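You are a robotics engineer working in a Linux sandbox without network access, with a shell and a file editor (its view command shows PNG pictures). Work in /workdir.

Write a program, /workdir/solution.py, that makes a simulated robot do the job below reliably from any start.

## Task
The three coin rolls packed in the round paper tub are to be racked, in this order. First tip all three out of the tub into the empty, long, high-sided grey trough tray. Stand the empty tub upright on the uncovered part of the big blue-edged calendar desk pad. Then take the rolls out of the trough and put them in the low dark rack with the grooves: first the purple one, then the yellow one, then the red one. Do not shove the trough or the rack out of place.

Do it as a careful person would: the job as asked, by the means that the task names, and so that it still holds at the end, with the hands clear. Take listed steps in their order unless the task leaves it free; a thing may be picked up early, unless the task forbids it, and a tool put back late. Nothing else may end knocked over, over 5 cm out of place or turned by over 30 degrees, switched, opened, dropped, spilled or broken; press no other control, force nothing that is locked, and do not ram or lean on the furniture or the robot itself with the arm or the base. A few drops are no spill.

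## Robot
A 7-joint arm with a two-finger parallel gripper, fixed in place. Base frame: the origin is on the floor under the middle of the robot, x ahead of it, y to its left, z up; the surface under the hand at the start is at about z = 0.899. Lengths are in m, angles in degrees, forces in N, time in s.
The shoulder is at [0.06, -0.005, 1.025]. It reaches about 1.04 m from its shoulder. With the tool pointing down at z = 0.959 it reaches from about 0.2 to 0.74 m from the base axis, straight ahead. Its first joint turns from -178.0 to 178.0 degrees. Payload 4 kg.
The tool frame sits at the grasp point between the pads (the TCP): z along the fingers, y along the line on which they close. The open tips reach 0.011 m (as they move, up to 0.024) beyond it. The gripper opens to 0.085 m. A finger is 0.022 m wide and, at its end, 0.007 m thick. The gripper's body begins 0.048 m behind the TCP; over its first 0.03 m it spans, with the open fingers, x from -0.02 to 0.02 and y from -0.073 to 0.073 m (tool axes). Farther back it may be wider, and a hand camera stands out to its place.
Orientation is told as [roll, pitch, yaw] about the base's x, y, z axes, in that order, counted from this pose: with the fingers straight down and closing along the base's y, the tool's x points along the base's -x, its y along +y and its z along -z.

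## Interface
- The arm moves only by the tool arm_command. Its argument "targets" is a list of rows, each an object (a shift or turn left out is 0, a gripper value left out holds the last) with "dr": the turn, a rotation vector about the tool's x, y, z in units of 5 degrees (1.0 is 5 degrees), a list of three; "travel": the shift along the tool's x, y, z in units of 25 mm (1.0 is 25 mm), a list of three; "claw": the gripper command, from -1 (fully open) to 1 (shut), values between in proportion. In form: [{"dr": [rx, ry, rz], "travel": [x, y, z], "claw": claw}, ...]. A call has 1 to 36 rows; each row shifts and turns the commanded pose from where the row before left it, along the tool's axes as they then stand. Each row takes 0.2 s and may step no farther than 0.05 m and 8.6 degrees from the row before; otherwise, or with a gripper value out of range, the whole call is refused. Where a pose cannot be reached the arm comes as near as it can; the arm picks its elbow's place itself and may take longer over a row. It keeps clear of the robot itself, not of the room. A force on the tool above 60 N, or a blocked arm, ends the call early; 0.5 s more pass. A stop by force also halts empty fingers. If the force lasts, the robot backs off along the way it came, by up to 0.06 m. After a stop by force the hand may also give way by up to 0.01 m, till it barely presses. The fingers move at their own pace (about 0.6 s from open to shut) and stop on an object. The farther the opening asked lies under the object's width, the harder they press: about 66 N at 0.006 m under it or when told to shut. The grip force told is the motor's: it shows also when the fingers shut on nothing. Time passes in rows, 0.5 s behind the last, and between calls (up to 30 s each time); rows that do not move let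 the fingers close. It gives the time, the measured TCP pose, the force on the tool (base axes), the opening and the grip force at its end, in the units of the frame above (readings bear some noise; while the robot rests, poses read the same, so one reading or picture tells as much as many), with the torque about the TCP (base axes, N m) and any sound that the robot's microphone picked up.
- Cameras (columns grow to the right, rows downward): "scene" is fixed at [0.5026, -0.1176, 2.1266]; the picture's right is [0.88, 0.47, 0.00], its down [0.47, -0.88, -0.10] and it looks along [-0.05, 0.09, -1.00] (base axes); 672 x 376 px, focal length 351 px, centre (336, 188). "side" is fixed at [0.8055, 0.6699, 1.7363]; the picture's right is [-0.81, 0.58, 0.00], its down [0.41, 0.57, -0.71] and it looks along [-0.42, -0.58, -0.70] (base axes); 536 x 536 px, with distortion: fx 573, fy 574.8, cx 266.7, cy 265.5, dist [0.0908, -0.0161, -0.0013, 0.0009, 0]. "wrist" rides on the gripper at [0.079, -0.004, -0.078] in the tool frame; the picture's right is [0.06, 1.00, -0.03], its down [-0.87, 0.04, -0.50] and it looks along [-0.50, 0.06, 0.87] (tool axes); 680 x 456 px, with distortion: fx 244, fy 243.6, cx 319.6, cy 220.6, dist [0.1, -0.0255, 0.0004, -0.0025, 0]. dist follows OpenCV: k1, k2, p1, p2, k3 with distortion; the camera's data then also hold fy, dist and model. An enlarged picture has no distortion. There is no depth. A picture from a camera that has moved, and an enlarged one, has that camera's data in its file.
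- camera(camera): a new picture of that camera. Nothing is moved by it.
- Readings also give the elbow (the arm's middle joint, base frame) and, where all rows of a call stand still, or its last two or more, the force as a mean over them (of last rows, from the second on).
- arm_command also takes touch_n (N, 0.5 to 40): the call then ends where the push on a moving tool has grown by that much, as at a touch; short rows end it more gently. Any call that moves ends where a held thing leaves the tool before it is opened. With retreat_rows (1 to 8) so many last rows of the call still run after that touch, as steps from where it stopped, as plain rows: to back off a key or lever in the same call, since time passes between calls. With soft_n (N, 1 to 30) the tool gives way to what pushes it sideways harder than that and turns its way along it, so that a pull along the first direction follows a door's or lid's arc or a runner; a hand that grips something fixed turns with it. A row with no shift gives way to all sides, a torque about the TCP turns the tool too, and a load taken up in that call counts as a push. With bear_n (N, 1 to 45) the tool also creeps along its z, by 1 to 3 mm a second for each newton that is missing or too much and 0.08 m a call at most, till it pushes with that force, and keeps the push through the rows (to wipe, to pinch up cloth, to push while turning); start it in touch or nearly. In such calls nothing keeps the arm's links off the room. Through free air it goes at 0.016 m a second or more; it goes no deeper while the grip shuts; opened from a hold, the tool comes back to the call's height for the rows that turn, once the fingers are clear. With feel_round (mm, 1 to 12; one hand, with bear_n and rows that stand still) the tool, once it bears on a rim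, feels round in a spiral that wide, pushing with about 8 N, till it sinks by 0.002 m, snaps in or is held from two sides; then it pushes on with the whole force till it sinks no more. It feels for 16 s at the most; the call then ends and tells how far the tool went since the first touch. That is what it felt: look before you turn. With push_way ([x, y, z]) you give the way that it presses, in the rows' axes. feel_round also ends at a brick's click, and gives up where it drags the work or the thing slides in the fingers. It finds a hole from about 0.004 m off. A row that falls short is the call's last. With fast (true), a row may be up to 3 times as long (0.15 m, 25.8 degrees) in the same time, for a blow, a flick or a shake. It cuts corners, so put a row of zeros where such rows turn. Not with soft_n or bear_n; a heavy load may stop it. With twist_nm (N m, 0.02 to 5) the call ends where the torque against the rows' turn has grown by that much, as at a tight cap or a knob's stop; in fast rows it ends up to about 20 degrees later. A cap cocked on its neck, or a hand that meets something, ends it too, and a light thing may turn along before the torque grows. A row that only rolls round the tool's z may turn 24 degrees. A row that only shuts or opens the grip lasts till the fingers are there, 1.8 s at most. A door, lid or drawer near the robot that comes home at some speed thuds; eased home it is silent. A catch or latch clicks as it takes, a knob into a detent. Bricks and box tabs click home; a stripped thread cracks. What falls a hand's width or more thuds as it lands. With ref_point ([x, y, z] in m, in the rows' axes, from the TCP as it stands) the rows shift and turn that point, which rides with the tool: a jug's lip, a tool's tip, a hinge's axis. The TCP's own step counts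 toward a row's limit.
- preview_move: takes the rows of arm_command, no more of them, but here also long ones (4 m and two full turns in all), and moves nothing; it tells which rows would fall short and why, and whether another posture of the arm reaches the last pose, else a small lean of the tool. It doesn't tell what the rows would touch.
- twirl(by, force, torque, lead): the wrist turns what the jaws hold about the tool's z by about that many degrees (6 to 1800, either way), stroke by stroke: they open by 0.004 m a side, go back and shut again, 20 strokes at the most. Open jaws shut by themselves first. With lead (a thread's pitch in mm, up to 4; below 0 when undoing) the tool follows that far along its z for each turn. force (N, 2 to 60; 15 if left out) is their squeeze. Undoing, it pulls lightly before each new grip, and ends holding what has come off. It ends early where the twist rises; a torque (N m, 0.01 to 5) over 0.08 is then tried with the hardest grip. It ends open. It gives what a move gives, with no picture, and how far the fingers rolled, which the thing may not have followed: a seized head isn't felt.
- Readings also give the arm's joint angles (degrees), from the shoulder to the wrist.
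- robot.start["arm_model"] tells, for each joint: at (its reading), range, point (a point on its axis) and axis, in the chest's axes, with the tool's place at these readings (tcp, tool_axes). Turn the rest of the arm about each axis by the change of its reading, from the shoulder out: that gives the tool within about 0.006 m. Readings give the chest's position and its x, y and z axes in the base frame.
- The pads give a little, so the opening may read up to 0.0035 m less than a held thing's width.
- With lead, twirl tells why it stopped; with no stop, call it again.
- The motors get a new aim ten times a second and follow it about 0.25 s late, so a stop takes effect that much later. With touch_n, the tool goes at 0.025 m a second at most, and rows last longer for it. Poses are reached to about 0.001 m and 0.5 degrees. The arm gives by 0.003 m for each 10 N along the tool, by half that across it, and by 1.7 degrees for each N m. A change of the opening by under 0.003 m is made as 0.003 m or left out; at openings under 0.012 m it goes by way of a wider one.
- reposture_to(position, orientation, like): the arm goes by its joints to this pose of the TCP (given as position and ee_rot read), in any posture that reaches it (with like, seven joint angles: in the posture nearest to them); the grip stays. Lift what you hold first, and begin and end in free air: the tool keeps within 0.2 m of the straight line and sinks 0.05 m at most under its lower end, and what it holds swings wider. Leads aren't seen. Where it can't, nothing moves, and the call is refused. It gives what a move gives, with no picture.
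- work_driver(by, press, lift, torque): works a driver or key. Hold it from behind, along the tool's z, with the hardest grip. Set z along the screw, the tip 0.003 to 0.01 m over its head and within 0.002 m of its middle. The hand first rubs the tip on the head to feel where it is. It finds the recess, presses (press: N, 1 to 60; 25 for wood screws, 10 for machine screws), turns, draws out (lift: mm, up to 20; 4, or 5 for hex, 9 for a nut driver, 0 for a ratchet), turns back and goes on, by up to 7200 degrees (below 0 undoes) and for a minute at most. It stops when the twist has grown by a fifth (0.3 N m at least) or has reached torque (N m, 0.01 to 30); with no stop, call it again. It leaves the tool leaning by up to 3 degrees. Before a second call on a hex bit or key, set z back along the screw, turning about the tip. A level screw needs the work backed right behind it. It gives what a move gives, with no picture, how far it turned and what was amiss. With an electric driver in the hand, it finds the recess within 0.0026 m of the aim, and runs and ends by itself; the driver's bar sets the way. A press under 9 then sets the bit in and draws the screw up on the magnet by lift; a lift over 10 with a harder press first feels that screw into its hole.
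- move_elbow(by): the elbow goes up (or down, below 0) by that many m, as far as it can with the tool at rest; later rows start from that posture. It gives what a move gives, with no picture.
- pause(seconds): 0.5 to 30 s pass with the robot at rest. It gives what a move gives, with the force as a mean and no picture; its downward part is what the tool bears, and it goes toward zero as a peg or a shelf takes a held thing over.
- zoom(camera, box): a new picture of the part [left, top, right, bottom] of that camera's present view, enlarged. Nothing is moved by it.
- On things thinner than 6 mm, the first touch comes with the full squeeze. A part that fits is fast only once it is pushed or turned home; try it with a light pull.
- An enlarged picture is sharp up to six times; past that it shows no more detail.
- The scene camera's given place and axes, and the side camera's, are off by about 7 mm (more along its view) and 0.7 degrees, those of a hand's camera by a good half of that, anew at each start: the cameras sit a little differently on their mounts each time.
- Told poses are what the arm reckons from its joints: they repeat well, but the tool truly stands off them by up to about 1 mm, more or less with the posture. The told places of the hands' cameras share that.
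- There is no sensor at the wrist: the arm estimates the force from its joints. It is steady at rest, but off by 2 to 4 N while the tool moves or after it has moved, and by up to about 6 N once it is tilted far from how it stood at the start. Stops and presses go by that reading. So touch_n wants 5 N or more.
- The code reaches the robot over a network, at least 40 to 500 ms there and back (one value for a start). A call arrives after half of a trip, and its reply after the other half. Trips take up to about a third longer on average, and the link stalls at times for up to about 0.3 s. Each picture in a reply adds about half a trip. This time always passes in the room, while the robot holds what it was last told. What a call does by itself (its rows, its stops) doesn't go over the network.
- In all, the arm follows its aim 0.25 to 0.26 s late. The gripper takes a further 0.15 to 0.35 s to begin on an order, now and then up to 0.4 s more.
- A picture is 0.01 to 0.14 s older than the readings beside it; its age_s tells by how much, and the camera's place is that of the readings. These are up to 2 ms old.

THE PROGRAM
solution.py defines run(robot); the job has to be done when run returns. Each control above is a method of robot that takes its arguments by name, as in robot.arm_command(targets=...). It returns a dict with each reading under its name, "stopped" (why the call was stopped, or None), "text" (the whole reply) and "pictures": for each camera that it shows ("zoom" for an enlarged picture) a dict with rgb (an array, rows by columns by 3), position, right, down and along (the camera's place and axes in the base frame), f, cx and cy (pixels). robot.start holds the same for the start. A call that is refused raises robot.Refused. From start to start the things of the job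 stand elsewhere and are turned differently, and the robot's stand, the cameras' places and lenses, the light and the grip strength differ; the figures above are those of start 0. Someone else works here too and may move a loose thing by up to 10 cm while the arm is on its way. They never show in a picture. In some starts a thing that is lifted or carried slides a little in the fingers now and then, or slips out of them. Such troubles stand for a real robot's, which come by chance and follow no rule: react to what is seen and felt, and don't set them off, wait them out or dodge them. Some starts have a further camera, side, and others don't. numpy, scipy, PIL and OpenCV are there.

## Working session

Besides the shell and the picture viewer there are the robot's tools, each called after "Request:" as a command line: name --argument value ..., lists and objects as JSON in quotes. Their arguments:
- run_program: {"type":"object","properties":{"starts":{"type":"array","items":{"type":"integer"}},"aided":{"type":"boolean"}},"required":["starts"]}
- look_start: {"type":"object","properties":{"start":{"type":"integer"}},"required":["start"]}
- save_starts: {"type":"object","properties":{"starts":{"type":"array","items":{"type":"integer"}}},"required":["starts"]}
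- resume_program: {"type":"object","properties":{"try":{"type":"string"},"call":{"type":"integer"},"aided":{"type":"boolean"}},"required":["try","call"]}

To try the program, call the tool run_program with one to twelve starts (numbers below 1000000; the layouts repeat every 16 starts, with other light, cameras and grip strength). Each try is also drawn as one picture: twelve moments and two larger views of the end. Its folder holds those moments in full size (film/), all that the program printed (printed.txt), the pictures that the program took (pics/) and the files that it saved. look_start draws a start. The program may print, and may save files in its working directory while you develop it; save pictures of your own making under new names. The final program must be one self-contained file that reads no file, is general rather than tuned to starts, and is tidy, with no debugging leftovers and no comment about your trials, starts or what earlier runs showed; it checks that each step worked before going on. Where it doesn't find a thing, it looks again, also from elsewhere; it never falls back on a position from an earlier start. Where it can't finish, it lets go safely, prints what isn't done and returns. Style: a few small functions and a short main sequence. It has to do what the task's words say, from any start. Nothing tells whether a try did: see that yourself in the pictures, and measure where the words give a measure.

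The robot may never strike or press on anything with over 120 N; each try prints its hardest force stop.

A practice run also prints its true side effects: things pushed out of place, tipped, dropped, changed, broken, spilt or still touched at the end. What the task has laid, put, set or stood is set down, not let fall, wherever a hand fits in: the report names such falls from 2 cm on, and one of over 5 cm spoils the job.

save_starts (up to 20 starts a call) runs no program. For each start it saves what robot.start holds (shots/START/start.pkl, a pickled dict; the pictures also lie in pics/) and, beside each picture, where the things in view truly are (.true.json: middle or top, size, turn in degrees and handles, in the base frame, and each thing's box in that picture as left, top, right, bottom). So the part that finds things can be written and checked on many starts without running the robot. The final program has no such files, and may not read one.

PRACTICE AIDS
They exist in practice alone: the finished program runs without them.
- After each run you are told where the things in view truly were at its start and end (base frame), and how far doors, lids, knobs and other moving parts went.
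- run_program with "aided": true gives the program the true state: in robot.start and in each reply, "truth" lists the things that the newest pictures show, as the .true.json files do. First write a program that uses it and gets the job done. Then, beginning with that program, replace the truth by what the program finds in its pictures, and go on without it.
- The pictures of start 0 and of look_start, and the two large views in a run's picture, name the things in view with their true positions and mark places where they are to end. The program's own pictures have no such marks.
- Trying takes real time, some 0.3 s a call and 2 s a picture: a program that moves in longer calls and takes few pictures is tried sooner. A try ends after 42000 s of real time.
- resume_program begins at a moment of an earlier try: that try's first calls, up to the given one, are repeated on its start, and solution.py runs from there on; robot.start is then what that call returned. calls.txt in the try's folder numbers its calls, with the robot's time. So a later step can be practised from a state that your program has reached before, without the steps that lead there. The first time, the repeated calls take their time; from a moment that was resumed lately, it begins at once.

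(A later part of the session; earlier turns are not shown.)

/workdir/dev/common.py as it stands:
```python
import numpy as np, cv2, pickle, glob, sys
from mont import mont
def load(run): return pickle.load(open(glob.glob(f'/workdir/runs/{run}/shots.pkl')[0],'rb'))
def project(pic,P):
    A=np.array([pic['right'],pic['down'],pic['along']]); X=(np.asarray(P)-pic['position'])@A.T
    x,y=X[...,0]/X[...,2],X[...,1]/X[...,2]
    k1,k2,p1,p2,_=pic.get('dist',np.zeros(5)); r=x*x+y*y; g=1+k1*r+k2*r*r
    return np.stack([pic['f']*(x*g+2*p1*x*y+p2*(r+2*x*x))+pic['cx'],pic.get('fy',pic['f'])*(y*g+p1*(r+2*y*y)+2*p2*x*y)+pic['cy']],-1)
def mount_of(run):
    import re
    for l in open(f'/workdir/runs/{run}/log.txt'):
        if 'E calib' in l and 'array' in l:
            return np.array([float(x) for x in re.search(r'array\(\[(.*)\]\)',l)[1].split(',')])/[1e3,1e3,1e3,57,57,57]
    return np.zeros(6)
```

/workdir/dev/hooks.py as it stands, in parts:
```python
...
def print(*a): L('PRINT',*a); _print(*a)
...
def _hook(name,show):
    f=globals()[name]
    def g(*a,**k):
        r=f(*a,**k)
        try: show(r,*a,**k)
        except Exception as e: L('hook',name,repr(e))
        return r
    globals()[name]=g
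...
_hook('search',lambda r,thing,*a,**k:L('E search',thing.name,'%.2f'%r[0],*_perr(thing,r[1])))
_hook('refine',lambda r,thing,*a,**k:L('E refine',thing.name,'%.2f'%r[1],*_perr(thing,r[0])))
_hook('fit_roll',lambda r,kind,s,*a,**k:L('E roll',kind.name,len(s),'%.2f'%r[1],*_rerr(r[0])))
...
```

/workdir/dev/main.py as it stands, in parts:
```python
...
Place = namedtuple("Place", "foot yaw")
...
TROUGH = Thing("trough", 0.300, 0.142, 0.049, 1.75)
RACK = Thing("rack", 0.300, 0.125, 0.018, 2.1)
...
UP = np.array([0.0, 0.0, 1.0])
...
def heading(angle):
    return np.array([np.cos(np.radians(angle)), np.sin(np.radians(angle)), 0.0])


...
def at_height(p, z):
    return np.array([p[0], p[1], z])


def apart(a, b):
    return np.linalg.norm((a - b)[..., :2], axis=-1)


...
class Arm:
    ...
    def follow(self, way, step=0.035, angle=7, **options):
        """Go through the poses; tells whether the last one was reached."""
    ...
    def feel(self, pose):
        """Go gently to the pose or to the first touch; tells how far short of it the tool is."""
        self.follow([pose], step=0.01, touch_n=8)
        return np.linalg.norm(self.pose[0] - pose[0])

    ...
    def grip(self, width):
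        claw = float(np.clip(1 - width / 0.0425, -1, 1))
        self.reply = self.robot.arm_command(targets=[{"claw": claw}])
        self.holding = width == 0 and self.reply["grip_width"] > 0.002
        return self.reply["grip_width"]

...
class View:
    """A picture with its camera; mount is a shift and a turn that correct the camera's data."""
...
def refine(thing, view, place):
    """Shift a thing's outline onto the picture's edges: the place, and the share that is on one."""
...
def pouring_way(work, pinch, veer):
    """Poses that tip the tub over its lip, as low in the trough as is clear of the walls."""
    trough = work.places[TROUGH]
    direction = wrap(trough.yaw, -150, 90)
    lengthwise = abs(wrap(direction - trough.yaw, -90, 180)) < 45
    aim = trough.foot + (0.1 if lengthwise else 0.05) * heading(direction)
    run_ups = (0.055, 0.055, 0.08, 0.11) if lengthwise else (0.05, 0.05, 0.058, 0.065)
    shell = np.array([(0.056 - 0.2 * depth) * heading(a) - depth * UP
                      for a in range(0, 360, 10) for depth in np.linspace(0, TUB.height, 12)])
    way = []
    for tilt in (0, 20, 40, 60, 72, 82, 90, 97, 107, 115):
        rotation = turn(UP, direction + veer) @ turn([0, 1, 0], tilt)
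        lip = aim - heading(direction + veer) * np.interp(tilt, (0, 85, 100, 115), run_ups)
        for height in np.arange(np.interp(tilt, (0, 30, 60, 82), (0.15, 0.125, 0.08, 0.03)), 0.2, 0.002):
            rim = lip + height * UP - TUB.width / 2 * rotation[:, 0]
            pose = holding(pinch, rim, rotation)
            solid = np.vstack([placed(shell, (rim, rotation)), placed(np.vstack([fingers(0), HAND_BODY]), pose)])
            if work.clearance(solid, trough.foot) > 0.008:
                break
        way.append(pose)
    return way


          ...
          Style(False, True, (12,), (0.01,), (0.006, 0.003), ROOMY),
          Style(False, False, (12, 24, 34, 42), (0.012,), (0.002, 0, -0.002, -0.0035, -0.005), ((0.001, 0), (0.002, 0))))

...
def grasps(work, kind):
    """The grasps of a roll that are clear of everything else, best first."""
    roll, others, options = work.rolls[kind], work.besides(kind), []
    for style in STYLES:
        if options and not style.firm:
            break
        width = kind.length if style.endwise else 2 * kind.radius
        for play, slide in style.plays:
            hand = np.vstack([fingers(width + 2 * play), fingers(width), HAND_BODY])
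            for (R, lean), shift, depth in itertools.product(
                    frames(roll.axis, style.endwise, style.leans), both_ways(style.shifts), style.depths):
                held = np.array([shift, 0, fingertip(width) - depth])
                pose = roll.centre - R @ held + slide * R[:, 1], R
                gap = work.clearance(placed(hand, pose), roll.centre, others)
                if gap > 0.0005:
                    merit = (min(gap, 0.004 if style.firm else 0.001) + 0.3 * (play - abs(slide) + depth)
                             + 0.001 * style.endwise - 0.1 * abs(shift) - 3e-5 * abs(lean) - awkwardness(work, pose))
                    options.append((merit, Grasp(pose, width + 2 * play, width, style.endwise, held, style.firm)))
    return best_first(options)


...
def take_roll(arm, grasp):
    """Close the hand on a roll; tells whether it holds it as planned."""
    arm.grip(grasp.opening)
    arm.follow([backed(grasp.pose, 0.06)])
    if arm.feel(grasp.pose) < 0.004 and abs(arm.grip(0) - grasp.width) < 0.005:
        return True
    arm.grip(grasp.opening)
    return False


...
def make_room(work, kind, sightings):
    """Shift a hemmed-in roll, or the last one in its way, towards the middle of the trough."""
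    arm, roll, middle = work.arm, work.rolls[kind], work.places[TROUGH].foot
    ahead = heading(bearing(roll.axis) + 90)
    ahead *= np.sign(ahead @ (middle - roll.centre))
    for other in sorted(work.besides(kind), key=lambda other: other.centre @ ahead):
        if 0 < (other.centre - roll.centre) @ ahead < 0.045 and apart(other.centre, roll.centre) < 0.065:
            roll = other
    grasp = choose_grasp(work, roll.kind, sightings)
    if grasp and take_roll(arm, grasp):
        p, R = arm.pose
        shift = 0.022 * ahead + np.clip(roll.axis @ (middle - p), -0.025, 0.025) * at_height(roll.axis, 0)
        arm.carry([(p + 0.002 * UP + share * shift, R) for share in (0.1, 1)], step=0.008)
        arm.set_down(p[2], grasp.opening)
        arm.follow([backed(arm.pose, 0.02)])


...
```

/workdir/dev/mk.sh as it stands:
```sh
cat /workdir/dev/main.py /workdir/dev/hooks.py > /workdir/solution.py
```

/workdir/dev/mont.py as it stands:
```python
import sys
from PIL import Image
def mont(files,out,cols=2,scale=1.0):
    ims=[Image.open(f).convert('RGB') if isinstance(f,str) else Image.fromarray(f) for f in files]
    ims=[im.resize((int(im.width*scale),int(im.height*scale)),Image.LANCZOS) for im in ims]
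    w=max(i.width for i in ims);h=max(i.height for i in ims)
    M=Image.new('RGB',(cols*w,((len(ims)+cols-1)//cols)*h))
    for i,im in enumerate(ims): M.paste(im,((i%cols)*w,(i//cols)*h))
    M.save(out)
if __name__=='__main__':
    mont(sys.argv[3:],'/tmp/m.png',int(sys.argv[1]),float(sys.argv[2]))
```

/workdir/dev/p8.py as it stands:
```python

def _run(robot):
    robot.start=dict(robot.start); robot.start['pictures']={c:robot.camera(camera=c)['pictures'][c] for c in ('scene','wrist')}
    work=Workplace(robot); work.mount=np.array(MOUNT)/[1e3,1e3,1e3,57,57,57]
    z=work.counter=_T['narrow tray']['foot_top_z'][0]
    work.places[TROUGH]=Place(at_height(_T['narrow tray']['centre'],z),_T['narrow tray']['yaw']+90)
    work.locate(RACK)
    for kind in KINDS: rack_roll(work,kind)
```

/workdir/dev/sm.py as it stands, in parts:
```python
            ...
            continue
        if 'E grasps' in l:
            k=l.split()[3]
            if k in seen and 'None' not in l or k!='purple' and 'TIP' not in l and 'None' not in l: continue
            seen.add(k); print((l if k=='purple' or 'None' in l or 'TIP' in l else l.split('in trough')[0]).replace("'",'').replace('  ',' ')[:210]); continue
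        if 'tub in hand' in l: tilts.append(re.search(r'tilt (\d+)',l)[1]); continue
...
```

Request:
run_program --starts '[45,48,49,58,60,62]' --aided true

```text
start 45: the program ran to its end; ended at 249 s after 121 calls; force stops 0; side effects: none; picture: runs/030_start45/film.png
truly, at the start (base frame, m): paper tub middle [0.447, 0.193, 0.931], turned -99.0 degrees; narrow tray middle [0.439, -0.038, 0.921], turned 1.0 degrees; desk pad top [0.442, 0.385, 0.899], turned -87.0 degrees; two euro coin roll middle [0.464, 0.191, 0.913], turned 81.0 degrees; coin roll tray middle [0.444, -0.43, 0.905], turned 80.0 degrees; one euro coin roll middle [0.43, 0.196, 0.912], turned 77.0 degrees; five cent coin roll middle [0.445, 0.194, 0.928], turned -100.0 degrees; player card middle [0.581, -0.009, 0.944], turned -87.0 degrees; ok key middle [0.591, 0.108, 0.93], slid to -0.0 (shut 0.0, open 0.002); player card middle [0.617, -0.007, 0.944], turned -87.0 degrees; pay out key middle [0.588, 0.16, 0.93], slid to -0.0 (shut 0.0, open 0.002); plus ten key middle [0.629, 0.11, 0.93], slid to -0.0 (shut 0.0, open 0.002); plus five key middle [0.626, 0.162, 0.93], slid to -0.0 (shut 0.0, open 0.002); player card middle [0.653, -0.005, 0.944], turned -87.0 degrees; zero key middle [0.576, -0.116, 0.916], slid to -0.0 (shut 0.0, open 0.002); one key middle [0.601, -0.114, 0.916], slid to -0.0 (shut 0.0, open 0.002)
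truly, at the end (base frame, m): paper tub middle [0.43, 0.399, 0.934], turned -106.0 degrees; narrow tray middle [0.44, -0.048, 0.921], turned 1.0 degrees; desk pad top [0.442, 0.385, 0.899], turned -87.0 degrees; two euro coin roll middle [0.447, -0.411, 0.914], turned -10.0 degrees; coin roll tray middle [0.444, -0.43, 0.905], turned 80.0 degrees; one euro coin roll middle [0.433, -0.484, 0.913], turned -10.0 degrees; five cent coin roll middle [0.474, -0.184, 0.911], turned -179.0 degrees; player card middle [0.581, -0.009, 0.944], turned -87.0 degrees; zero key middle [0.576, -0.116, 0.916], slid to -0.0 (shut 0.0, open 0.002); comma key middle [0.577, -0.144, 0.916], slid to -0.0 (shut 0.0, open 0.002); player card middle [0.617, -0.007, 0.944], turned -87.0 degrees; one key middle [0.601, -0.114, 0.916], slid to -0.0 (shut 0.0, open 0.002); equals key middle [0.579, -0.171, 0.916], slid to -0.0 (shut 0.0, open 0.002); two key middle [0.603, -0.142, 0.916], slid to -0.0 (shut 0.0, open 0.002); plus key middle [0.581, -0.199, 0.916], slid to -0.0 (shut 0.0, open 0.002); three key middle [0.605, -0.17, 0.916], slid to -0.0 (shut 0.0, open 0.002)
truly, parts that move: ok key slides from 0 (shut) to 2 (open) mm: -0 at the start, -0 to -0 on the way, -0 at the end; pay out key slides from 0 (shut) to 2 (open) mm: -0 at the start, -0 to -0 on the way, -0 at the end; plus ten key slides from 0 (shut) to 2 (open) mm: -0 at the start, -0 to -0 on the way, -0 at the end; plus five key slides from 0 (shut) to 2 (open) mm: -0 at the start, -0 to -0 on the way, -0 at the end; zero key slides from 0 (shut) to 2 (open) mm: -0 at the start, -0 to -0 on the way, -0 at the end; one key slides from 0 (shut) to 2 (open) mm: -0 at the start, -0 to -0 on the way, -0 at the end; comma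 key slides from 0 (shut) to 2 (open) mm: -0 at the start, -0 to -0 on the way, -0 at the end; equals key slides from 0 (shut) to 2 (open) mm: -0 at the start, -0 to -0 on the way, -0 at the end
Not done: the red roll could not be racked

start 48: the program ran to its end; ended at 226 s after 102 calls; force stops 0; side effects: none; picture: runs/030_start48/film.png
truly, at the start (base frame, m): paper tub middle [0.472, 0.217, 0.934], turned -92.0 degrees; narrow tray middle [0.402, 0.0, 0.924], turned 16.0 degrees; desk pad top [0.463, 0.399, 0.902], turned -88.0 degrees; two euro coin roll middle [0.488, 0.218, 0.916], turned 94.0 degrees; coin roll tray middle [0.441, -0.396, 0.908], turned 87.0 degrees; one euro coin roll middle [0.457, 0.218, 0.915], turned -88.0 degrees; five cent coin roll middle [0.471, 0.216, 0.933], turned -86.0 degrees; equals key middle [0.584, -0.162, 0.919], slid to -0.0 (shut 0.0, open 0.002); plus key middle [0.585, -0.19, 0.919], slid to -0.0 (shut 0.0, open 0.002); comma key middle [0.583, -0.134, 0.919], slid to -0.0 (shut 0.0, open 0.002); zero key middle [0.582, -0.106, 0.919], slid to -0.0 (shut 0.0, open 0.002); player card middle [0.558, 0.021, 0.947], turned -99.0 degrees; three key middle [0.61, -0.161, 0.919], slid to -0.0 (shut 0.0, open 0.002); minus key middle [0.611, -0.189, 0.919], slid to -0.0 (shut 0.0, open 0.002); two key middle [0.609, -0.133, 0.919], slid to -0.0 (shut 0.0, open 0.002); one key middle [0.608, -0.105, 0.919], slid to -0.0 (shut 0.0, open 0.002)
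truly, at the end (base frame, m): paper tub middle [0.458, 0.401, 0.937], turned -129.0 degrees; narrow tray middle [0.403, -0.003, 0.924], turned 16.0 degrees; desk pad top [0.464, 0.399, 0.902], turned -88.0 degrees; two euro coin roll middle [0.442, -0.38, 0.917], turned -2.0 degrees; coin roll tray middle [0.442, -0.397, 0.908], turned 87.0 degrees; one euro coin roll middle [0.439, -0.417, 0.915], turned 178.0 degrees; five cent coin roll middle [0.443, -0.34, 0.914], turned 177.0 degrees; ten euro banknote middle [0.619, -0.256, 0.904], its own corners [[0.557, -0.293, 0.903], [0.684, -0.285, 0.903], [0.68, -0.218, 0.903], [0.553, -0.226, 0.903]], 100% lying open; plus key middle [0.585, -0.19, 0.919], slid to -0.0 (shut 0.0, open 0.002); minus key middle [0.611, -0.189, 0.919], slid to -0.0 (shut 0.0, open 0.002); equals key middle [0.584, -0.162, 0.919], slid to -0.0 (shut 0.0, open 0.002); receipt pad middle [0.646, -0.556, 0.902], turned -103.0 degrees; three key middle [0.61, -0.161, 0.919], slid to -0.0 (shut 0.0, open 0.002); times key middle [0.637, -0.188, 0.919], slid to -0.0 (shut 0.0, open 0.002); comma key middle [0.583, -0.134, 0.919], slid to -0.0 (shut 0.0, open 0.002); six key middle [0.636, -0.16, 0.919], slid to -0.0 (shut 0.0, open 0.002)
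truly, parts that move: equals key slides from 0 (shut) to 2 (open) mm: -0 at the start, -0 to -0 on the way, -0 at the end; plus key slides from 0 (shut) to 2 (open) mm: -0 at the start, -0 to -0 on the way, -0 at the end; comma key slides from 0 (shut) to 2 (open) mm: -0 at the start, -0 to -0 on the way, -0 at the end; zero key slides from 0 (shut) to 2 (open) mm: -0 at the start, -0 to -0 on the way, -0 at the end; three key slides from 0 (shut) to 2 (open) mm: -0 at the start, -0 to -0 on the way, -0 at the end; minus key slides from 0 (shut) to 2 (open) mm: -0 at the start, -0 to -0 on the way, -0 at the end; two key slides from 0 (shut) to 2 (open) mm: -0 at the start, -0 to -0 on the way, -0 at the end; one key slides from 0 (shut) to 2 (open) mm: -0 at the start, -0 to -0 on the way, -0 at the end

start 49: the program ran to its end; ended at 204 s after 94 calls; force stops 0; side effects: none; picture: runs/030_start49/film.png
truly, at the start (base frame, m): paper tub middle [0.531, 0.15, 0.933], turned -77.0 degrees; narrow tray middle [0.468, -0.068, 0.922], turned -7.0 degrees; desk pad top [0.536, 0.336, 0.901], turned -94.0 degrees; two euro coin roll middle [0.545, 0.153, 0.915], turned 103.0 degrees; coin roll tray middle [0.393, -0.59, 0.907], turned 98.0 degrees; one euro coin roll middle [0.518, 0.147, 0.914], turned 103.0 degrees; five cent coin roll middle [0.529, 0.15, 0.933], turned -77.0 degrees; player card middle [0.601, -0.083, 0.946], turned -88.0 degrees; player card middle [0.637, -0.082, 0.946], turned -88.0 degrees; ok key middle [0.646, 0.041, 0.931], slid to -0.0 (shut 0.0, open 0.002); pay out key middle [0.65, 0.092, 0.931], slid to -0.0 (shut 0.0, open 0.002); player card middle [0.673, -0.081, 0.946], turned -88.0 degrees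; plus ten key middle [0.683, 0.038, 0.931], slid to -0.0 (shut 0.0, open 0.002); zero key middle [0.599, -0.179, 0.917], slid to -0.0 (shut 0.0, open 0.002); plus five key middle [0.688, 0.089, 0.931], slid to -0.0 (shut 0.0, open 0.002); card rack middle [0.671, -0.081, 0.911], turned -88.0 degrees
truly, at the end (base frame, m): paper tub middle [0.53, 0.369, 0.936], turned -131.0 degrees; narrow tray middle [0.468, -0.069, 0.922], turned -7.0 degrees; desk pad top [0.536, 0.336, 0.901], turned -94.0 degrees; two euro coin roll middle [0.394, -0.575, 0.915], turned 8.0 degrees; coin roll tray middle [0.393, -0.59, 0.907], turned 98.0 degrees; one euro coin roll middle [0.389, -0.535, 0.914], turned 8.0 degrees; five cent coin roll middle [0.382, -0.493, 0.913], turned -173.0 degrees; desk bell middle [0.567, -0.745, 0.923], turned -94.0 degrees; receipt pad middle [0.607, -0.565, 0.901], turned -109.0 degrees; ink pad middle [0.696, -0.765, 0.906], turned -94.0 degrees; rubber stamp middle [0.72, -0.651, 0.937], turned -86.0 degrees; ten euro banknote middle [0.619, -0.332, 0.903], its own corners [[0.554, -0.362, 0.902], [0.681, -0.368, 0.902], [0.685, -0.301, 0.902], [0.558, -0.295, 0.902]], 100% lying open; plus key middle [0.593, -0.262, 0.917], slid to -0.0 (shut 0.0, open 0.002)
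truly, parts that move: ok key slides from 0 (shut) to 2 (open) mm: -0 at the start, -0 to -0 on the way, -0 at the end; pay out key slides from 0 (shut) to 2 (open) mm: -0 at the start, -0 to -0 on the way, -0 at the end; plus ten key slides from 0 (shut) to 2 (open) mm: -0 at the start, -0 to -0 on the way, -0 at the end; zero key slides from 0 (shut) to 2 (open) mm: -0 at the start, -0 to -0 on the way, -0 at the end; plus five key slides from 0 (shut) to 2 (open) mm: -0 at the start, -0 to -0 on the way, -0 at the end; comma key slides from 0 (shut) to 2 (open) mm: -0 at the start, -0 to -0 on the way, -0 at the end; one key slides from 0 (shut) to 2 (open) mm: -0 at the start, -0 to -0 on the way, -0 at the end; equals key slides from 0 (shut) to 2 (open) mm: -0 at the start, -0 to -0 on the way, -0 at the end

start 58: the program ran to its end; ended at 255 s after 97 calls; force stops 0; side effects: none; picture: runs/030_start58/film.png
truly, at the start (base frame, m): paper tub middle [0.452, 0.166, 0.943], turned -73.0 degrees; narrow tray middle [0.393, -0.018, 0.933], turned 100.0 degrees; desk pad top [0.446, 0.344, 0.912], turned -85.0 degrees; two euro coin roll middle [0.465, 0.17, 0.925], turned 107.0 degrees; coin roll tray middle [0.486, -0.384, 0.918], turned -81.0 degrees; one euro coin roll middle [0.439, 0.162, 0.924], turned 107.0 degrees; five cent coin roll middle [0.45, 0.165, 0.944], turned -73.0 degrees; player card middle [0.598, -0.045, 0.956], turned -85.0 degrees; zero key middle [0.605, -0.149, 0.928], slid to -0.0 (shut 0.0, open 0.002); comma key middle [0.609, -0.177, 0.928], slid to -0.0 (shut 0.0, open 0.002); equals key middle [0.612, -0.204, 0.928], slid to -0.0 (shut 0.0, open 0.002); plus key middle [0.615, -0.232, 0.928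], slid to -0.0 (shut 0.0, open 0.002); one key middle [0.631, -0.146, 0.928], slid to -0.0 (shut 0.0, open 0.002); two key middle [0.635, -0.174, 0.928], slid to -0.0 (shut 0.0, open 0.002); player card middle [0.634, -0.042, 0.956], turned -85.0 degrees; three key middle [0.638, -0.201, 0.928], slid to -0.0 (shut 0.0, open 0.002)
truly, at the end (base frame, m): paper tub middle [0.523, 0.375, 0.946], turned -129.0 degrees; narrow tray middle [0.393, -0.02, 0.933], turned 99.0 degrees; desk pad top [0.446, 0.344, 0.912], turned -85.0 degrees; two euro coin roll middle [0.484, -0.366, 0.926], turned 9.0 degrees; coin roll tray middle [0.486, -0.384, 0.918], turned -81.0 degrees; one euro coin roll middle [0.488, -0.404, 0.925], turned 10.0 degrees; five cent coin roll middle [0.477, -0.328, 0.924], turned -171.0 degrees; ten euro banknote middle [0.642, -0.299, 0.913], its own corners [[0.583, -0.34, 0.913], [0.709, -0.325, 0.913], [0.701, -0.259, 0.913], [0.575, -0.274, 0.913]], 100% lying open; plus key middle [0.615, -0.232, 0.928], slid to -0.0 (shut 0.0, open 0.002); equals key middle [0.612, -0.204, 0.928], slid to -0.0 (shut 0.0, open 0.002); minus key middle [0.641, -0.229, 0.928], slid to -0.0 (shut 0.0, open 0.002); comma key middle [0.609, -0.177, 0.928], slid to -0.0 (shut 0.0, open 0.002); three key middle [0.638, -0.201, 0.928], slid to -0.0 (shut 0.0, open 0.002); times key middle [0.667, -0.226, 0.928], slid to -0.0 (shut 0.0, open 0.002); two key middle [0.635, -0.174, 0.928], slid to -0.0 (shut 0.0, open 0.002); zero key middle [0.605, -0.149, 0.928], slid to -0.0 (shut 0.0, open 0.002)
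truly, parts that move: zero key slides from 0 (shut) to 2 (open) mm: -0 at the start, -0 to -0 on the way, -0 at the end; comma key slides from 0 (shut) to 2 (open) mm: -0 at the start, -0 to -0 on the way, -0 at the end; equals key slides from 0 (shut) to 2 (open) mm: -0 at the start, -0 to -0 on the way, -0 at the end; plus key slides from 0 (shut) to 2 (open) mm: -0 at the start, -0 to -0 on the way, -0 at the end; one key slides from 0 (shut) to 2 (open) mm: -0 at the start, -0 to -0 on the way, -0 at the end; two key slides from 0 (shut) to 2 (open) mm: -0 at the start, -0 to -0 on the way, -0 at the end; three key slides from 0 (shut) to 2 (open) mm: -0 at the start, -0 to -0 on the way, -0 at the end; pay out key slides from 0 (shut) to 2 (open) mm: -0 at the start, -0 to -0 on the way, -0 at the end

start 60: the program ran to its end; ended at 323 s after 148 calls; force stops 0; side effects: none; picture: runs/030_start60/film.png
truly, at the start (base frame, m): paper tub middle [0.495, 0.183, 0.935], turned -68.0 degrees; narrow tray middle [0.42, -0.083, 0.925], turned 91.0 degrees; desk pad top [0.482, 0.368, 0.903], turned -86.0 degrees; two euro coin roll middle [0.508, 0.189, 0.917], turned 112.0 degrees; coin roll tray middle [0.503, -0.555, 0.909], turned -75.0 degrees; one euro coin roll middle [0.479, 0.176, 0.916], turned 108.0 degrees; five cent coin roll middle [0.492, 0.173, 0.937], turned 129.0 degrees
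truly, at the end (base frame, m): paper tub middle [0.481, 0.384, 0.938], turned -114.0 degrees; narrow tray middle [0.421, -0.091, 0.925], turned 91.0 degrees; desk pad top [0.482, 0.368, 0.903], turned -86.0 degrees; two euro coin roll middle [0.49, -0.497, 0.918], turned 15.0 degrees; coin roll tray middle [0.503, -0.555, 0.909], turned -75.0 degrees; one euro coin roll middle [0.496, -0.531, 0.916], turned 15.0 degrees; five cent coin roll middle [0.478, -0.465, 0.915], turned 15.0 degrees; bell button middle [0.668, -0.697, 0.96], slid to -0.0 (shut 0.0, open 0.005); receipt pad middle [0.686, -0.547, 0.903], turned -62.0 degrees; desk bell middle [0.668, -0.697, 0.926], turned -86.0 degrees; ten euro banknote middle [0.66, -0.281, 0.905], its own corners [[0.6, -0.32, 0.904], [0.727, -0.308, 0.904], [0.72, -0.242, 0.904], [0.594, -0.253, 0.904]], 100% lying open; rubber stamp middle [0.806, -0.583, 0.939], turned -78.0 degrees; ink pad middle [0.798, -0.699, 0.908], turned -86.0 degrees; plus key middle [0.624, -0.216, 0.919], slid to -0.0 (shut 0.0, open 0.002); minus key middle [0.65, -0.214, 0.919], slid to -0.0 (shut 0.0, open 0.002); equals key middle [0.622, -0.188, 0.919], slid to -0.0 (shut 0.0, open 0.002)
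truly, parts that move: pay out key slides from 0 (shut) to 2 (open) mm: -0 at the start, -0 to -0 on the way, -0 at the end; plus five key slides from 0 (shut) to 2 (open) mm: -0 at the start, -0 to -0 on the way, -0 at the end; ok key slides from 0 (shut) to 2 (open) mm: -0 at the start, -0 to -0 on the way, -0 at the end; plus ten key slides from 0 (shut) to 2 (open) mm: -0 at the start, -0 to -0 on the way, -0 at the end; zero key slides from 0 (shut) to 2 (open) mm: -0 at the start, -0 to -0 on the way, -0 at the end; comma key slides from 0 (shut) to 2 (open) mm: -0 at the start, -0 to -0 on the way, -0 at the end; one key slides from 0 (shut) to 2 (open) mm: -0 at the start, -0 to -0 on the way, -0 at the end; equals key slides from 0 (shut) to 2 (open) mm: -0 at the start, -0 to -0 on the way, -0 at the end

start 62: the program ran to its end; ended at 187 s after 92 calls; force stops 0; side effects: none; picture: runs/030_start62/film.png
truly, at the start (base frame, m): paper tub middle [0.499, 0.083, 0.934], turned -85.0 degrees; narrow tray middle [0.394, -0.066, 0.924], turned 65.0 degrees; desk pad top [0.506, 0.265, 0.902], turned -96.0 degrees; two euro coin roll middle [0.513, 0.084, 0.916], turned 95.0 degrees; coin roll tray middle [0.321, -0.401, 0.908], turned 91.0 degrees; one euro coin roll middle [0.486, 0.082, 0.915], turned 95.0 degrees; five cent coin roll middle [0.497, 0.082, 0.934], turned -85.0 degrees; pay out key middle [0.614, 0.018, 0.933], slid to -0.0 (shut 0.0, open 0.002); ok key middle [0.609, -0.033, 0.933], slid to -0.0 (shut 0.0, open 0.002); plus five key middle [0.652, 0.015, 0.933], slid to -0.0 (shut 0.0, open 0.002); mug middle [0.43, 0.538, 0.944], turned 123.0 degrees
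truly, at the end (base frame, m): paper tub middle [0.518, 0.278, 0.937], turned -137.0 degrees; narrow tray middle [0.393, -0.068, 0.924], turned 65.0 degrees; desk pad top [0.506, 0.265, 0.902], turned -96.0 degrees; two euro coin roll middle [0.322, -0.388, 0.917], turned 1.0 degrees; coin roll tray middle [0.321, -0.401, 0.908], turned 91.0 degrees; one euro coin roll middle [0.32, -0.423, 0.916], turned 1.0 degrees; five cent coin roll middle [0.32, -0.346, 0.915], turned -178.0 degrees; plus key middle [0.549, -0.335, 0.919], slid to -0.0 (shut 0.0, open 0.002); equals key middle [0.552, -0.307, 0.919], slid to -0.0 (shut 0.0, open 0.002); comma key middle [0.555, -0.279, 0.919], slid to -0.0 (shut 0.0, open 0.002); ten euro banknote middle [0.574, -0.405, 0.904], its own corners [[0.508, -0.433, 0.904], [0.635, -0.443, 0.904], [0.64, -0.376, 0.904], [0.513, -0.367, 0.904]], 100% lying open; minus key middle [0.575, -0.337, 0.919], slid to -0.0 (shut 0.0, open 0.002); three key middle [0.578, -0.31, 0.919], slid to -0.0 (shut 0.0, open 0.002); zero key middle [0.557, -0.251, 0.919], slid to -0.0 (shut 0.0, open 0.002); two key middle [0.58, -0.282, 0.919], slid to -0.0 (shut 0.0, open 0.002); receipt pad middle [0.501, -0.631, 0.902], turned -117.0 degrees
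truly, parts that move: pay out key slides from 0 (shut) to 2 (open) mm: -0 at the start, -0 to -0 on the way, -0 at the end; ok key slides from 0 (shut) to 2 (open) mm: -0 at the start, -0 to -0 on the way, -0 at the end; plus five key slides from 0 (shut) to 2 (open) mm: -0 at the start, -0 to -0 on the way, -0 at the end; plus ten key slides from 0 (shut) to 2 (open) mm: -0 at the start, -0 to -0 on the way, -0 at the end; zero key slides from 0 (shut) to 2 (open) mm: -0 at the start, -0 to -0 on the way, -0 at the end; comma key slides from 0 (shut) to 2 (open) mm: -0 at the start, -0 to -0 on the way, -0 at the end; one key slides from 0 (shut) to 2 (open) mm: -0 at the start, -0 to -0 on the way, -0 at the end; equals key slides from 0 (shut) to 2 (open) mm: -0 at the start, -0 to -0 on the way, -0 at the end
```

```bash
cd /workdir && python dev/sm.py 030
```

```text
== 030_start45
101.8 E refine rack 0.78 err [ -8.2 -41.6] 0.0
101.8 E refine rack 0.81 err [ 6.9 40.5] -0.4
105.8 E grasps purple 628 (end, open 14, held, ([ 0. , 0. , 13.8]), lean 0, wrist -89) in trough [(p, [-34, 0, 17], 80), (y, [-103, -24, 16], 105), (r, [-133, -33, 15], 97)]
141.1 E refine rack 0.76 err [ -8.9 -46.9] -0.2
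141.1 E refine rack 0.81 err [ 6.9 40.5] -0.3
145.1 E grasps yellow 166 (TIP, open 4, held, ([ 0. , 0. , 22.2]), lean 24, wrist 33) in trough [(p, [-372, -5, 17], 79), (y, [-103, -24, 16], 104), (r, [-133, -33, 15], 97)]
164.2 NUDGED yellow
196.9 E refine rack 0.76 err [ -8.5 -46.9] 0.0
196.9 E refine rack 0.81 err [ 6.9 40.9] -0.3
201.1 E grasps red 8 (TIP, open 2, held, ([ 0. , 0. , 29.3]), lean 42, wrist 28) in trough [(p, [-372, -5, 17], 79), (y, [-446, 10, 16], 80), (r, [-134, -33, 15], 97)]
215.9     moved trough [0.439, -0.039, 0.921] -> [0.439, -0.046, 0.921] yaw 1.0 tilt 0
217.4 NUDGED red
222.6 E grasps red 0 None in trough [(p, [-363, -3, 17], 78), (y, [-437, 13, 16], 80), (r, [-137, -33, 15], 90)]
222.6 E grasps red 0 None in trough [(p, [-363, -3, 17], 78), (y, [-437, 13, 16], 80), (r, [-137, -33, 15], 90)]
222.6 NUDGED red
225.3 E grasps red 0 None in trough [(p, [-363, -4, 17], 78), (y, [-438, 12, 16], 80), (r, [-138, -33, 15], 90)]
225.3 E grasps red 0 None in trough [(p, [-363, -4, 17], 78), (y, [-438, 12, 16], 80), (r, [-138, -33, 15], 90)]
225.3 NUDGED red
227.9 E grasps red 0 None in trough [(p, [-363, -4, 17], 78), (y, [-437, 12, 16], 80), (r, [-137, -33, 15], 90)]
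227.9 E grasps red 0 None in trough [(p, [-363, -4, 17], 78), (y, [-437, 12, 16], 80), (r, [-137, -33, 15], 90)]
227.9 NUDGED red
230.5 E grasps red 0 None in trough [(p, [-365, -4, 17], 78), (y, [-439, 12, 16], 80), (r, [-139, -33, 15], 90)]
230.5 E grasps red 0 None in trough [(p, [-365, -4, 17], 78), (y, [-439, 12, 16], 80), (r, [-139, -33, 15], 90)]
230.5 NUDGED red
233.1 E grasps red 0 None in trough [(p, [-363, -4, 17], 78), (y, [-437, 12, 16], 80), (r, [-137, -33, 15], 90)]
233.1 E grasps red 0 None in trough [(p, [-363, -4, 17], 78), (y, [-437, 12, 16], 80), (r, [-137, -33, 15], 90)]
233.1 NUDGED red
235.7 E grasps red 0 None in trough [(p, [-363, -4, 17], 78), (y, [-437, 12, 16], 80), (r, [-137, -33, 15], 90)]
235.7 E grasps red 0 None in trough [(p, [-363, -4, 17], 78), (y, [-437, 12, 16], 80), (r, [-137, -33, 15], 90)]
235.7 NUDGED red
238.4 E grasps red 0 None in trough [(p, [-363, -4, 17], 78), (y, [-437, 12, 16], 80), (r, [-137, -33, 15], 90)]
238.4 E grasps red 0 None in trough [(p, [-363, -4, 17], 78), (y, [-437, 12, 16], 80), (r, [-137, -33, 15], 90)]
238.4 NUDGED red
241.0 E grasps red 0 None in trough [(p, [-363, -4, 17], 78), (y, [-437, 12, 16], 80), (r, [-137, -33, 15], 90)]
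241.0 E grasps red 0 None in trough [(p, [-363, -4, 17], 78), (y, [-437, 12, 16], 80), (r, [-137, -33, 15], 90)]
241.0 NUDGED red
243.6 E grasps red 0 None in trough [(p, [-363, -4, 17], 78), (y, [-437, 12, 16], 80), (r, [-137, -33, 15], 90)]
243.6 E grasps red 0 None in trough [(p, [-363, -4, 17], 78), (y, [-437, 12, 16], 80), (r, [-137, -33, 15], 90)]
243.6 NUDGED red
246.2 E grasps red 0 None in trough [(p, [-363, -4, 17], 78), (y, [-437, 12, 16], 80), (r, [-137, -33, 15], 90)]
246.2 E grasps red 0 None in trough [(p, [-363, -4, 17], 78), (y, [-437, 12, 16], 80), (r, [-137, -33, 15], 90)]
246.2 NUDGED red
248.7 E grasps red 0 None in trough [(p, [-363, -4, 17], 78), (y, [-437, 12, 16], 80), (r, [-137, -33, 15], 90)]
248.7 E grasps red 0 None in trough [(p, [-363, -4, 17], 78), (y, [-437, 12, 16], 80), (r, [-137, -33, 15], 90)]
248.7 NUDGED red
248.7 PRINT Not done: the red roll could not be racked
248.7 real 268 grip 26 tilts 0 13 14 80 113 12 12 11 refused 0 previews 0 {'trough': (1.2, 0.92), 'tub': (1.0, 0.87), 'rack': (46.9, 0.76), 'roll1': (2.2, 0.89), 'roll2': (1.6, 0.79)}
== 030_start48
103.0 E refine rack 0.77 err [ -2.7 -44. ] 0.5
103.0 E refine rack 0.76 err [ 1.  46.5] 0.5
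108.7 E grasps purple 338 (end, open 14, held, ([ 3. , 0. , 13.8]), lean 0, wrist -60) in trough [(p, [-89, 0, 17], 90), (y, [-117, -5, 16], 94), (r, [-138, -2, 15], 90)]
144.5 E refine rack 0.77 err [ -2.3 -43.2] 0.5
144.5 E refine rack 0.78 err [ 1.4 41.7] 0.5
185.1 E refine rack 0.78 err [ -2.5 -43. ] 0.5
185.1 E refine rack 0.78 err [ 1.2 41.9] 0.6
225.5 E refine rack 0.77 err [ -2.2 -42.9] 0.7
225.5 E refine rack 0.76 err [ 1.5 47.6] 0.5
225.5 real 229 grip 74 tilts 0 1 1 80 113 2 3 3 refused 5 previews 1 {'trough': (1.7, 0.93), 'tub': (1.4, 1.0), 'rack': (47.6, 0.76), 'roll1': (3.2, 0.83), 'roll2': (1.3, 0.75)}
== 030_start49
 97.5 E refine rack 0.78 err [  6.3 -41.4] -0.8
 97.5 E refine rack 0.78 err [-4.5 43.1] -0.4
102.9 E grasps purple 332 (end, open 14, held, ([ 3. , 0. , 13.8]), lean 0, wrist -76) in trough [(p, [-90, 1, 17], 90), (y, [-116, 14, 16], 89), (r, [-139, 9, 15], 92)]
134.3 E refine rack 0.77 err [  6.3 -42.1] -0.8
134.3 E refine rack 0.78 err [-4.5 42. ] -0.4
169.4 E refine rack 0.77 err [  6.3 -42.1] -0.8
169.4 E refine rack 0.78 err [-5.3 42. ] -0.3
203.8 E refine rack 0.76 err [  6.7 -42.9] -0.6
203.8 E refine rack 0.78 err [-5.3 42. ] -0.3
203.8 real 216 grip 25 tilts 0 0 1 80 113 2 2 2 refused 1 previews 1 {'trough': (1.0, 0.94), 'tub': (1.4, 0.97), 'rack': (43.1, 0.76), 'roll1': (3.2, 0.86), 'roll2': (3.2, 0.69)}
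== 030_start58
 49.1 E refine tub 0.47 err [ 183.7 -225.6]
120.2 E refine rack 0.77 err [  8.4 -46.4] -0.1
120.2 E refine rack 0.78 err [-5.5 41.4] -0.1
130.9 E grasps purple 222 (end, open 14, held, ([-3. , 0. , 13.8]), lean 0, wrist -86) in trough [(p, [1, 54, 17], 1), (y, [0, -58, 16], 180), (r, [1, -25, 15], 180)]
164.7 E refine rack 0.78 err [  7.7 -41.2] -0.0
164.7 E refine rack 0.78 err [-5.5 41.8] -0.1
209.5 E refine rack 0.78 err [  7.3 -40.8] -0.2
209.5 E refine rack 0.78 err [-5.5 41.7] -0.0
254.2 E refine rack 0.78 err [  7.7 -41.2] -0.0
254.2 E refine rack 0.78 err [-5.5 41.4] 0.1
254.2 real 248 grip 83 tilts 0 0 1 80 114 1 1 1 refused 1 previews 2 {'trough': (2.1, 0.9), 'tub': (225.6, 0.47), 'rack': (46.4, 0.77), 'roll1': (1.9, 0.97), 'roll2': (1.4, 0.64)}
== 030_start60
 56.3     moved tub [0.495, 0.184, 0.935] -> [0.464, 0.165, 0.935] yaw -56.0 tilt 0
 56.3     moved purple [0.508, 0.19, 0.917] -> [0.481, 0.175, 0.917] yaw 121.0 tilt 29
 56.3     moved yellow [0.479, 0.177, 0.916] -> [0.447, 0.159, 0.916] yaw 110.0 tilt 29
 56.3     moved red [0.492, 0.173, 0.938] -> [0.467, 0.157, 0.928] yaw 115.0 tilt 10
 56.3   #23 arm_co 6 [0.4561, 0.1537, 1.0457] w 0.0 g 61 F [0.7, -1.2, 1.3] STOP stopped in row 6: the held thing left the tool; the commanded pose is now the measured one
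 85.9     moved trough [0.42, -0.083, 0.925] -> [0.42, -0.09, 0.925] yaw 91.0 tilt 0
118.2 E refine rack 0.78 err [ 11.3 -39.1] -0.1
118.2 E refine rack 0.77 err [-10.5  42.4] 0.1
129.0 E grasps purple 392 (end, open 14, held, ([ 0. , 0. , 13.8]), lean 0, wrist 98) in trough [(p, [11, 47, 17], 180), (y, [4, -36, 16], 180), (r, [4, -58, 15], 180)]
165.9 E refine rack 0.78 err [ 10.5 -38.7] 0.2
165.9 E refine rack 0.78 err [-11.6  42.1] 0.2
199.4     moved yellow [0.425, -0.124, 0.916] -> [0.425, -0.083, 0.916] yaw 2.0 tilt 84
199.4   #88 arm_co 5 [0.4246, -0.1192, 0.9924] w 0.0487 g 2 F [-0.2, -1.1, -0.3] STOP stopped in row 5: the held thing left the tool; the commanded pose is now the measured one
248.6 E refine rack 0.78 err [ 10.5 -39.1] 0.4
248.6 E refine rack 0.77 err [-12.   43.2] 0.4
284.4     moved red [0.425, -0.148, 0.979] -> [0.488, -0.284, 0.911] yaw -56.0 tilt 52
284.4   #124 arm_co 26 [0.4996, -0.303, 0.9912] w 0.0171 g 2 F [0.5, -3.1, -0.9] STOP stopped in row 11: the held thing left the tool; the commanded pose is now the measured one
323.2 E refine rack 0.78 err [ 10.5 -38.7] 0.4
323.2 E refine rack 0.77 err [-12.   42.4] 0.2
323.2 real 312 grip 79 tilts 1 0 0 1 80 114 1 4 3 refused 9 previews 9 {'trough': (2.0, 0.89), 'tub': (1.1, 1.0), 'rack': (43.2, 0.77), 'roll1': (1.1, 0.97), 'roll2': (1.3, 0.82)}
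== 030_start62
 87.8 E refine rack 0.78 err [  1.8 -42. ] -0.0
 87.8 E refine rack 0.80 err [ 0.7 48.5] -0.9
 90.5 E grasps purple 400 (end, open 14, held, ([ 0. , 0. , 13.8]), lean 0, wrist 69) in trough [(p, [-5, -46, 17], 0), (y, [9, 33, 16], 0), (r, [-5, 59, 15], 180)]
117.3 E refine rack 0.78 err [  1.4 -42. ] -0.0
117.3 E refine rack 0.81 err [ 1.1 42.5] -0.6
147.5 E refine rack 0.76 err [  1.4 -47.6] -0.0
147.5 E refine rack 0.81 err [ 0.7 42.2] -0.6
187.3 E refine rack 0.78 err [  1.4 -42. ] -0.0
187.3 E refine rack 0.81 err [ 0.7 42.2] -0.6
187.3 real 209 grip 80 tilts 1 1 1 80 113 2 2 1 refused 0 previews 0 {'trough': (3.7, 0.8), 'tub': (1.1, 1.0), 'rack': (48.5, 0.76), 'roll1': (1.3, 0.78), 'roll2': (1.3, 0.79)}
```

```bash
cd /workdir && python - <<'E'
s=open('dev/main.py').read()
def rep(a,b,n=1):
    global s
    assert s.count(a)==n,(a,s.count(a)); s=s.replace(a,b)
rep("(12, 24, 34, 42), (0.012,), (0.002, 0, -0.002, -0.0035, -0.005), ((0.001, 0), (0.002, 0))))","(12, 24, 34, 44), (0.012,), (0.002, -0.001), ((0.0015, 0),)))")
rep("""                if gap > 0.0005:
                    merit = (min(gap, 0.004 if style.firm else 0.001) +""","""                if gap > (0.0005 if style.firm else -0.007):
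                    merit = (min(gap, 0.004 if style.firm else 0.001) +""")
rep("""    if arm.feel(grasp.pose) < 0.004 and abs(arm.grip(0) - grasp.width) < 0.005:
        return True
""","""    if arm.feel(grasp.pose) < 0.007:
        arm.follow([grasp.pose])
        if abs(arm.grip(0) - grasp.width) < 0.005:
            return True
""")
rep("p + 0.002 * UP + share * shift, R) for share in (0.1, 1)]","p + 0.005 * UP + share * shift, R) for share in (0.1, 1)]")
rep("""    aim = trough.foot + (0.1 if lengthwise else 0.05) * heading(direction)
    run_ups = (0.055, 0.055, 0.08, 0.11) if lengthwise else (0.05, 0.05, 0.058, 0.065)
""","""    aim = trough.foot + 0.05 * heading(direction)
    run_ups = (0.07, 0.07, 0.095, 0.12) if lengthwise else (0.05, 0.05, 0.058, 0.065)
""")
open('dev/main.py','w').write(s)
h=open('dev/hooks.py').read()
h=h.replace("_hook('refine',lambda r,thing,*a,**k:L(","_hook('refine',lambda r,thing,*a,**k:(thing is not RACK or r[1]>.86) and L(")
open('dev/hooks.py','w').write(h)
s=open('dev/sm.py').read()
s=s.replace("        if 'E grasps' in l:\n","        if 'E grasps' in l:\n            if l in seen: continue\n            seen.add(l)\n")
open('dev/sm.py','w').write(s)
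E
sed -n 17,34p runs/030_start58/log.txt | cut -c1-150; grep -E " (222|223)\.[0-9] s" runs/030_start45/calls.txt
(cat dev/main.py dev/hooks.py dev/p8.py; echo "MOUNT=[1.6,0.4,-2.5,0.3,0.1,-0.3]") > solution.py
cd dev; python -c "
from common import *
L=[]
S=load('030_start58'); L+=[S[7]['pic']['rgb'],S[8]['pic']['rgb']]
for r,i in [('030_start45',10),('030_start48',10),('030_start58',11),('030_start62',10)]:
    S=load(r); L.append(S[i]['pic']['rgb'])
mont(L,'/tmp/m.png',2,.9)
"
```

```text
 33.9 E refine trough 0.95 err [-2.1  0.5] -0.8
 33.9   #12 picture 6 scene
 33.9 E spot [0.524, 0.374, 0.911] [0.446, 0.344, 0.912]
 33.9   #13 picture 7 scene
 33.9 E search tub 1.25 err [ 162. -221.] 
 49.1   #14 repost 0 [0.6487, -0.0998, 1.0735] q [-17, 55, -21, 16, 8, 117, 131] w 0.0853 g 0 F [-0.5, 1.3, -0.7] 
 49.1   #15 picture 8 wrist
 49.1 E search tub 0.69 err [ 178.5 -213.5] 
 49.1 E refine tub 0.47 err [ 183.7 -225.6] 
 49.1 E search tub 1.14 err [  0. -23.] 
 53.1   #16 repost 0 [0.5049, 0.1193, 1.0745] q [2, 28, -13, 66, -2, 95, 135] w 0.0853 g 0 F [1.2, 0.8, 0.2] 
 53.1   #17 picture 9 wrist
 53.1 E search tub 1.12 err [-1.5 -0.5] 
 53.1 E refine tub 1.00 err [-0.7 -0.1] 
 55.7   #18 arm_co 1 [0.5053, 0.119, 1.074] q [2, 28, -13, 66, -2, 95, 135] w 0.0192 g 0 F [1.2, 0.7, 0.0] 
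 58.1   #19 repost 0 [0.4498, 0.0669, 1.0621] q [-20, 18, -8, 92, -30, 83, 129] w 0.0192 g 0 F [0.7, -0.2, -0.2] 
 58.1   #21 picture 10 wrist
 58.1 E refine tub 1.00 err [-0.7 -0.1] 
100 222.6 s reposture_to
101 222.9 s camera
```

View /tmp/m.png

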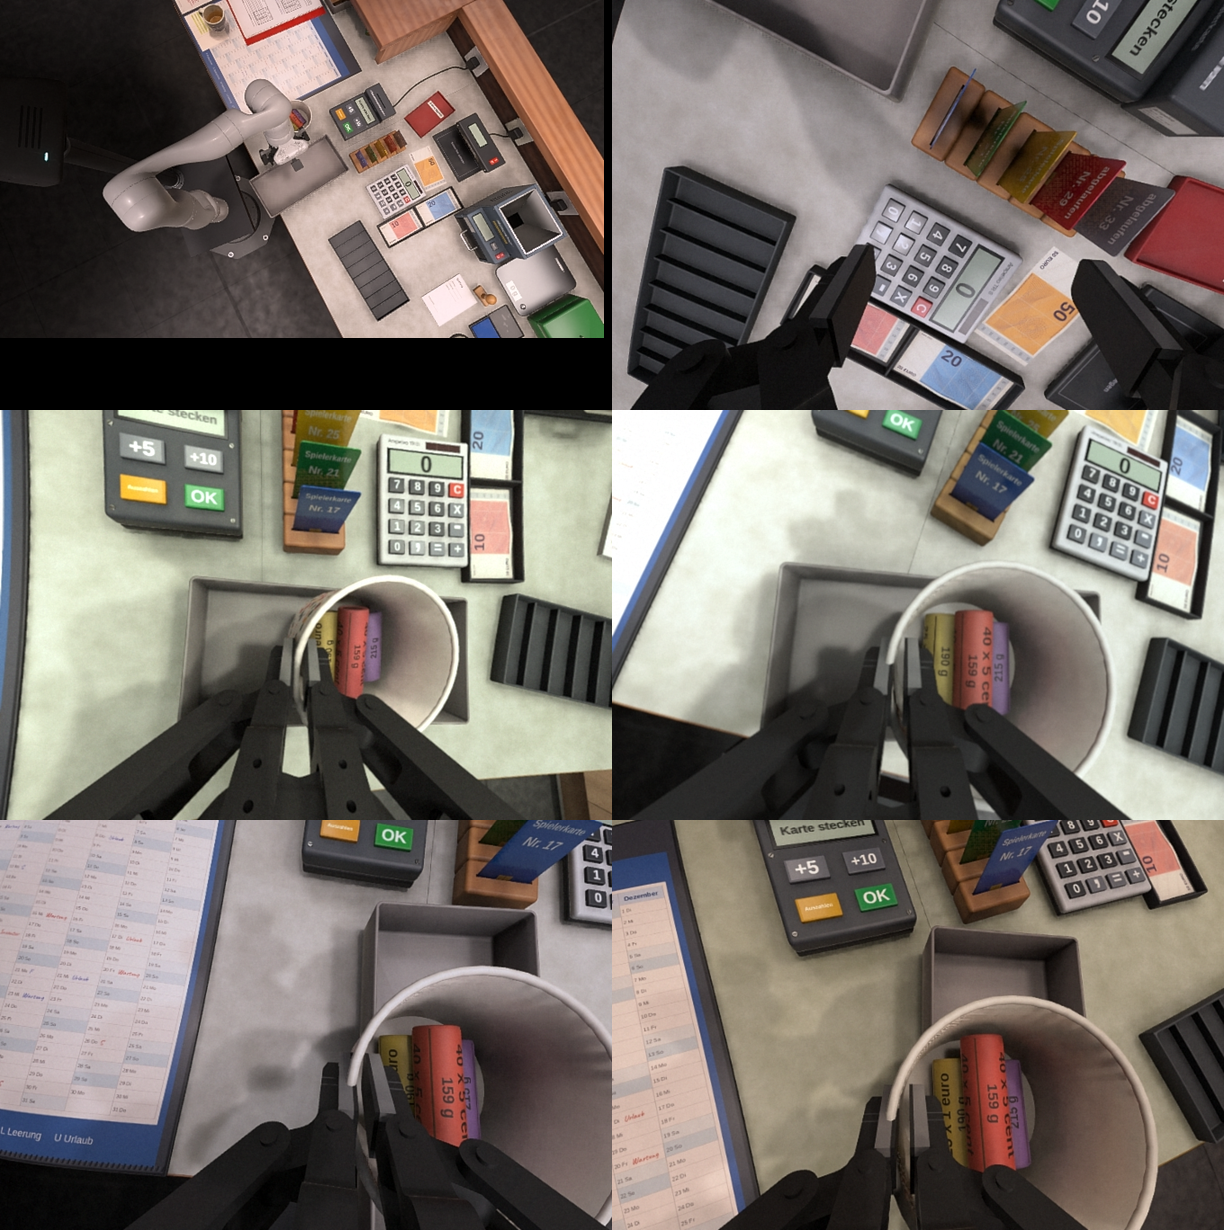

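```bash
cd /workdir/dev && cat > t19.py <<'E'
import re,os
from common import *
from main import *
rng=np.random.default_rng(0)
for run in [r for r in sorted(os.listdir('/workdir/runs')) if r[:3] in sys.argv[1:]]:
    S=load(run); m=mount_of(run)
    for i in range(8,len(S)-1):
        if S[i]['cam']=='wrist' and S[i+1]['cam']=='scene' and S[i+1]['n']==S[i]['n']+1:
            t=S[i]['truth']['narrow tray']; true=Place(at_height(t['centre'],t['foot_top_z'][0]),t['yaw']+90)
            known,_=refine(TROUGH,View(S[5]['pic'],m),true); v=View(S[i]['pic'],m)
            def test(k):
                p,share=refine(TROUGH,v,k); return 1000*apart(p.foot,k.foot),abs(p.yaw-k.yaw),share
            F=np.array([test(Place(known.foot+rng.uniform(.02,.1)*heading(rng.uniform(0,360)),known.yaw+rng.uniform(-8,8))) for _ in range(40)])
            print(run,np.round(test(known),2),'false share',np.percentile(F[:,2],[50,100]).round(2),'accepted',np.mean((F[:,0]<6)&(F[:,1]<1.5)))
E
python t19.py 030 025
```

```text
025_start37 [6.77 0.87 0.4 ] false share [0.24 0.44] accepted 0.0
025_start37 [18.81  3.48  0.  ] false share [0.   0.01] accepted 0.025
025_start45 [3.42 0.69 0.5 ] false share [0.31 0.45] accepted 0.025
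025_start45 [3.1  0.69 0.48] false share [0.35 0.5 ] accepted 0.025
025_start45 [3.38 0.87 0.14] false share [0.06 0.16] accepted 0.05
025_start47 [3.86 0.69 0.39] false share [0.26 0.39] accepted 0.025
025_start47 [1.55 0.   0.21] false share [0.06 0.21] accepted 0.0
030_start45 [3.57 0.32 0.41] false share [0.34 0.5 ] accepted 0.0
030_start45 [13.31  0.18  0.14] false share [0.07 0.16] accepted 0.0
030_start48 [3.1  1.19 0.42] false share [0.28 0.42] accepted 0.025
030_start48 [3.22 1.01 0.23] false share [0.08 0.18] accepted 0.075
030_start49 [1.44 0.18 0.35] false share [0.3  0.48] accepted 0.0
030_start49 [7.9  0.14 0.14] false share [0.04 0.14] accepted 0.05
030_start58 [3.03 0.5  0.39] false share [0.22 0.39] accepted 0.025
030_start58 [18.81  3.48  0.  ] false share [0. 0.] accepted 0.0
030_start60 [1.86 1.88 0.4 ] false share [0.29 0.47] accepted 0.0
030_start60 [18.81  3.48  0.  ] false share [0.   0.01] accepted 0.0
030_start62 [2.62 0.55 0.4 ] false share [0.26 0.48] accepted 0.0
030_start62 [18.81  3.48  0.  ] false share [0.   0.11] accepted 0.025
```

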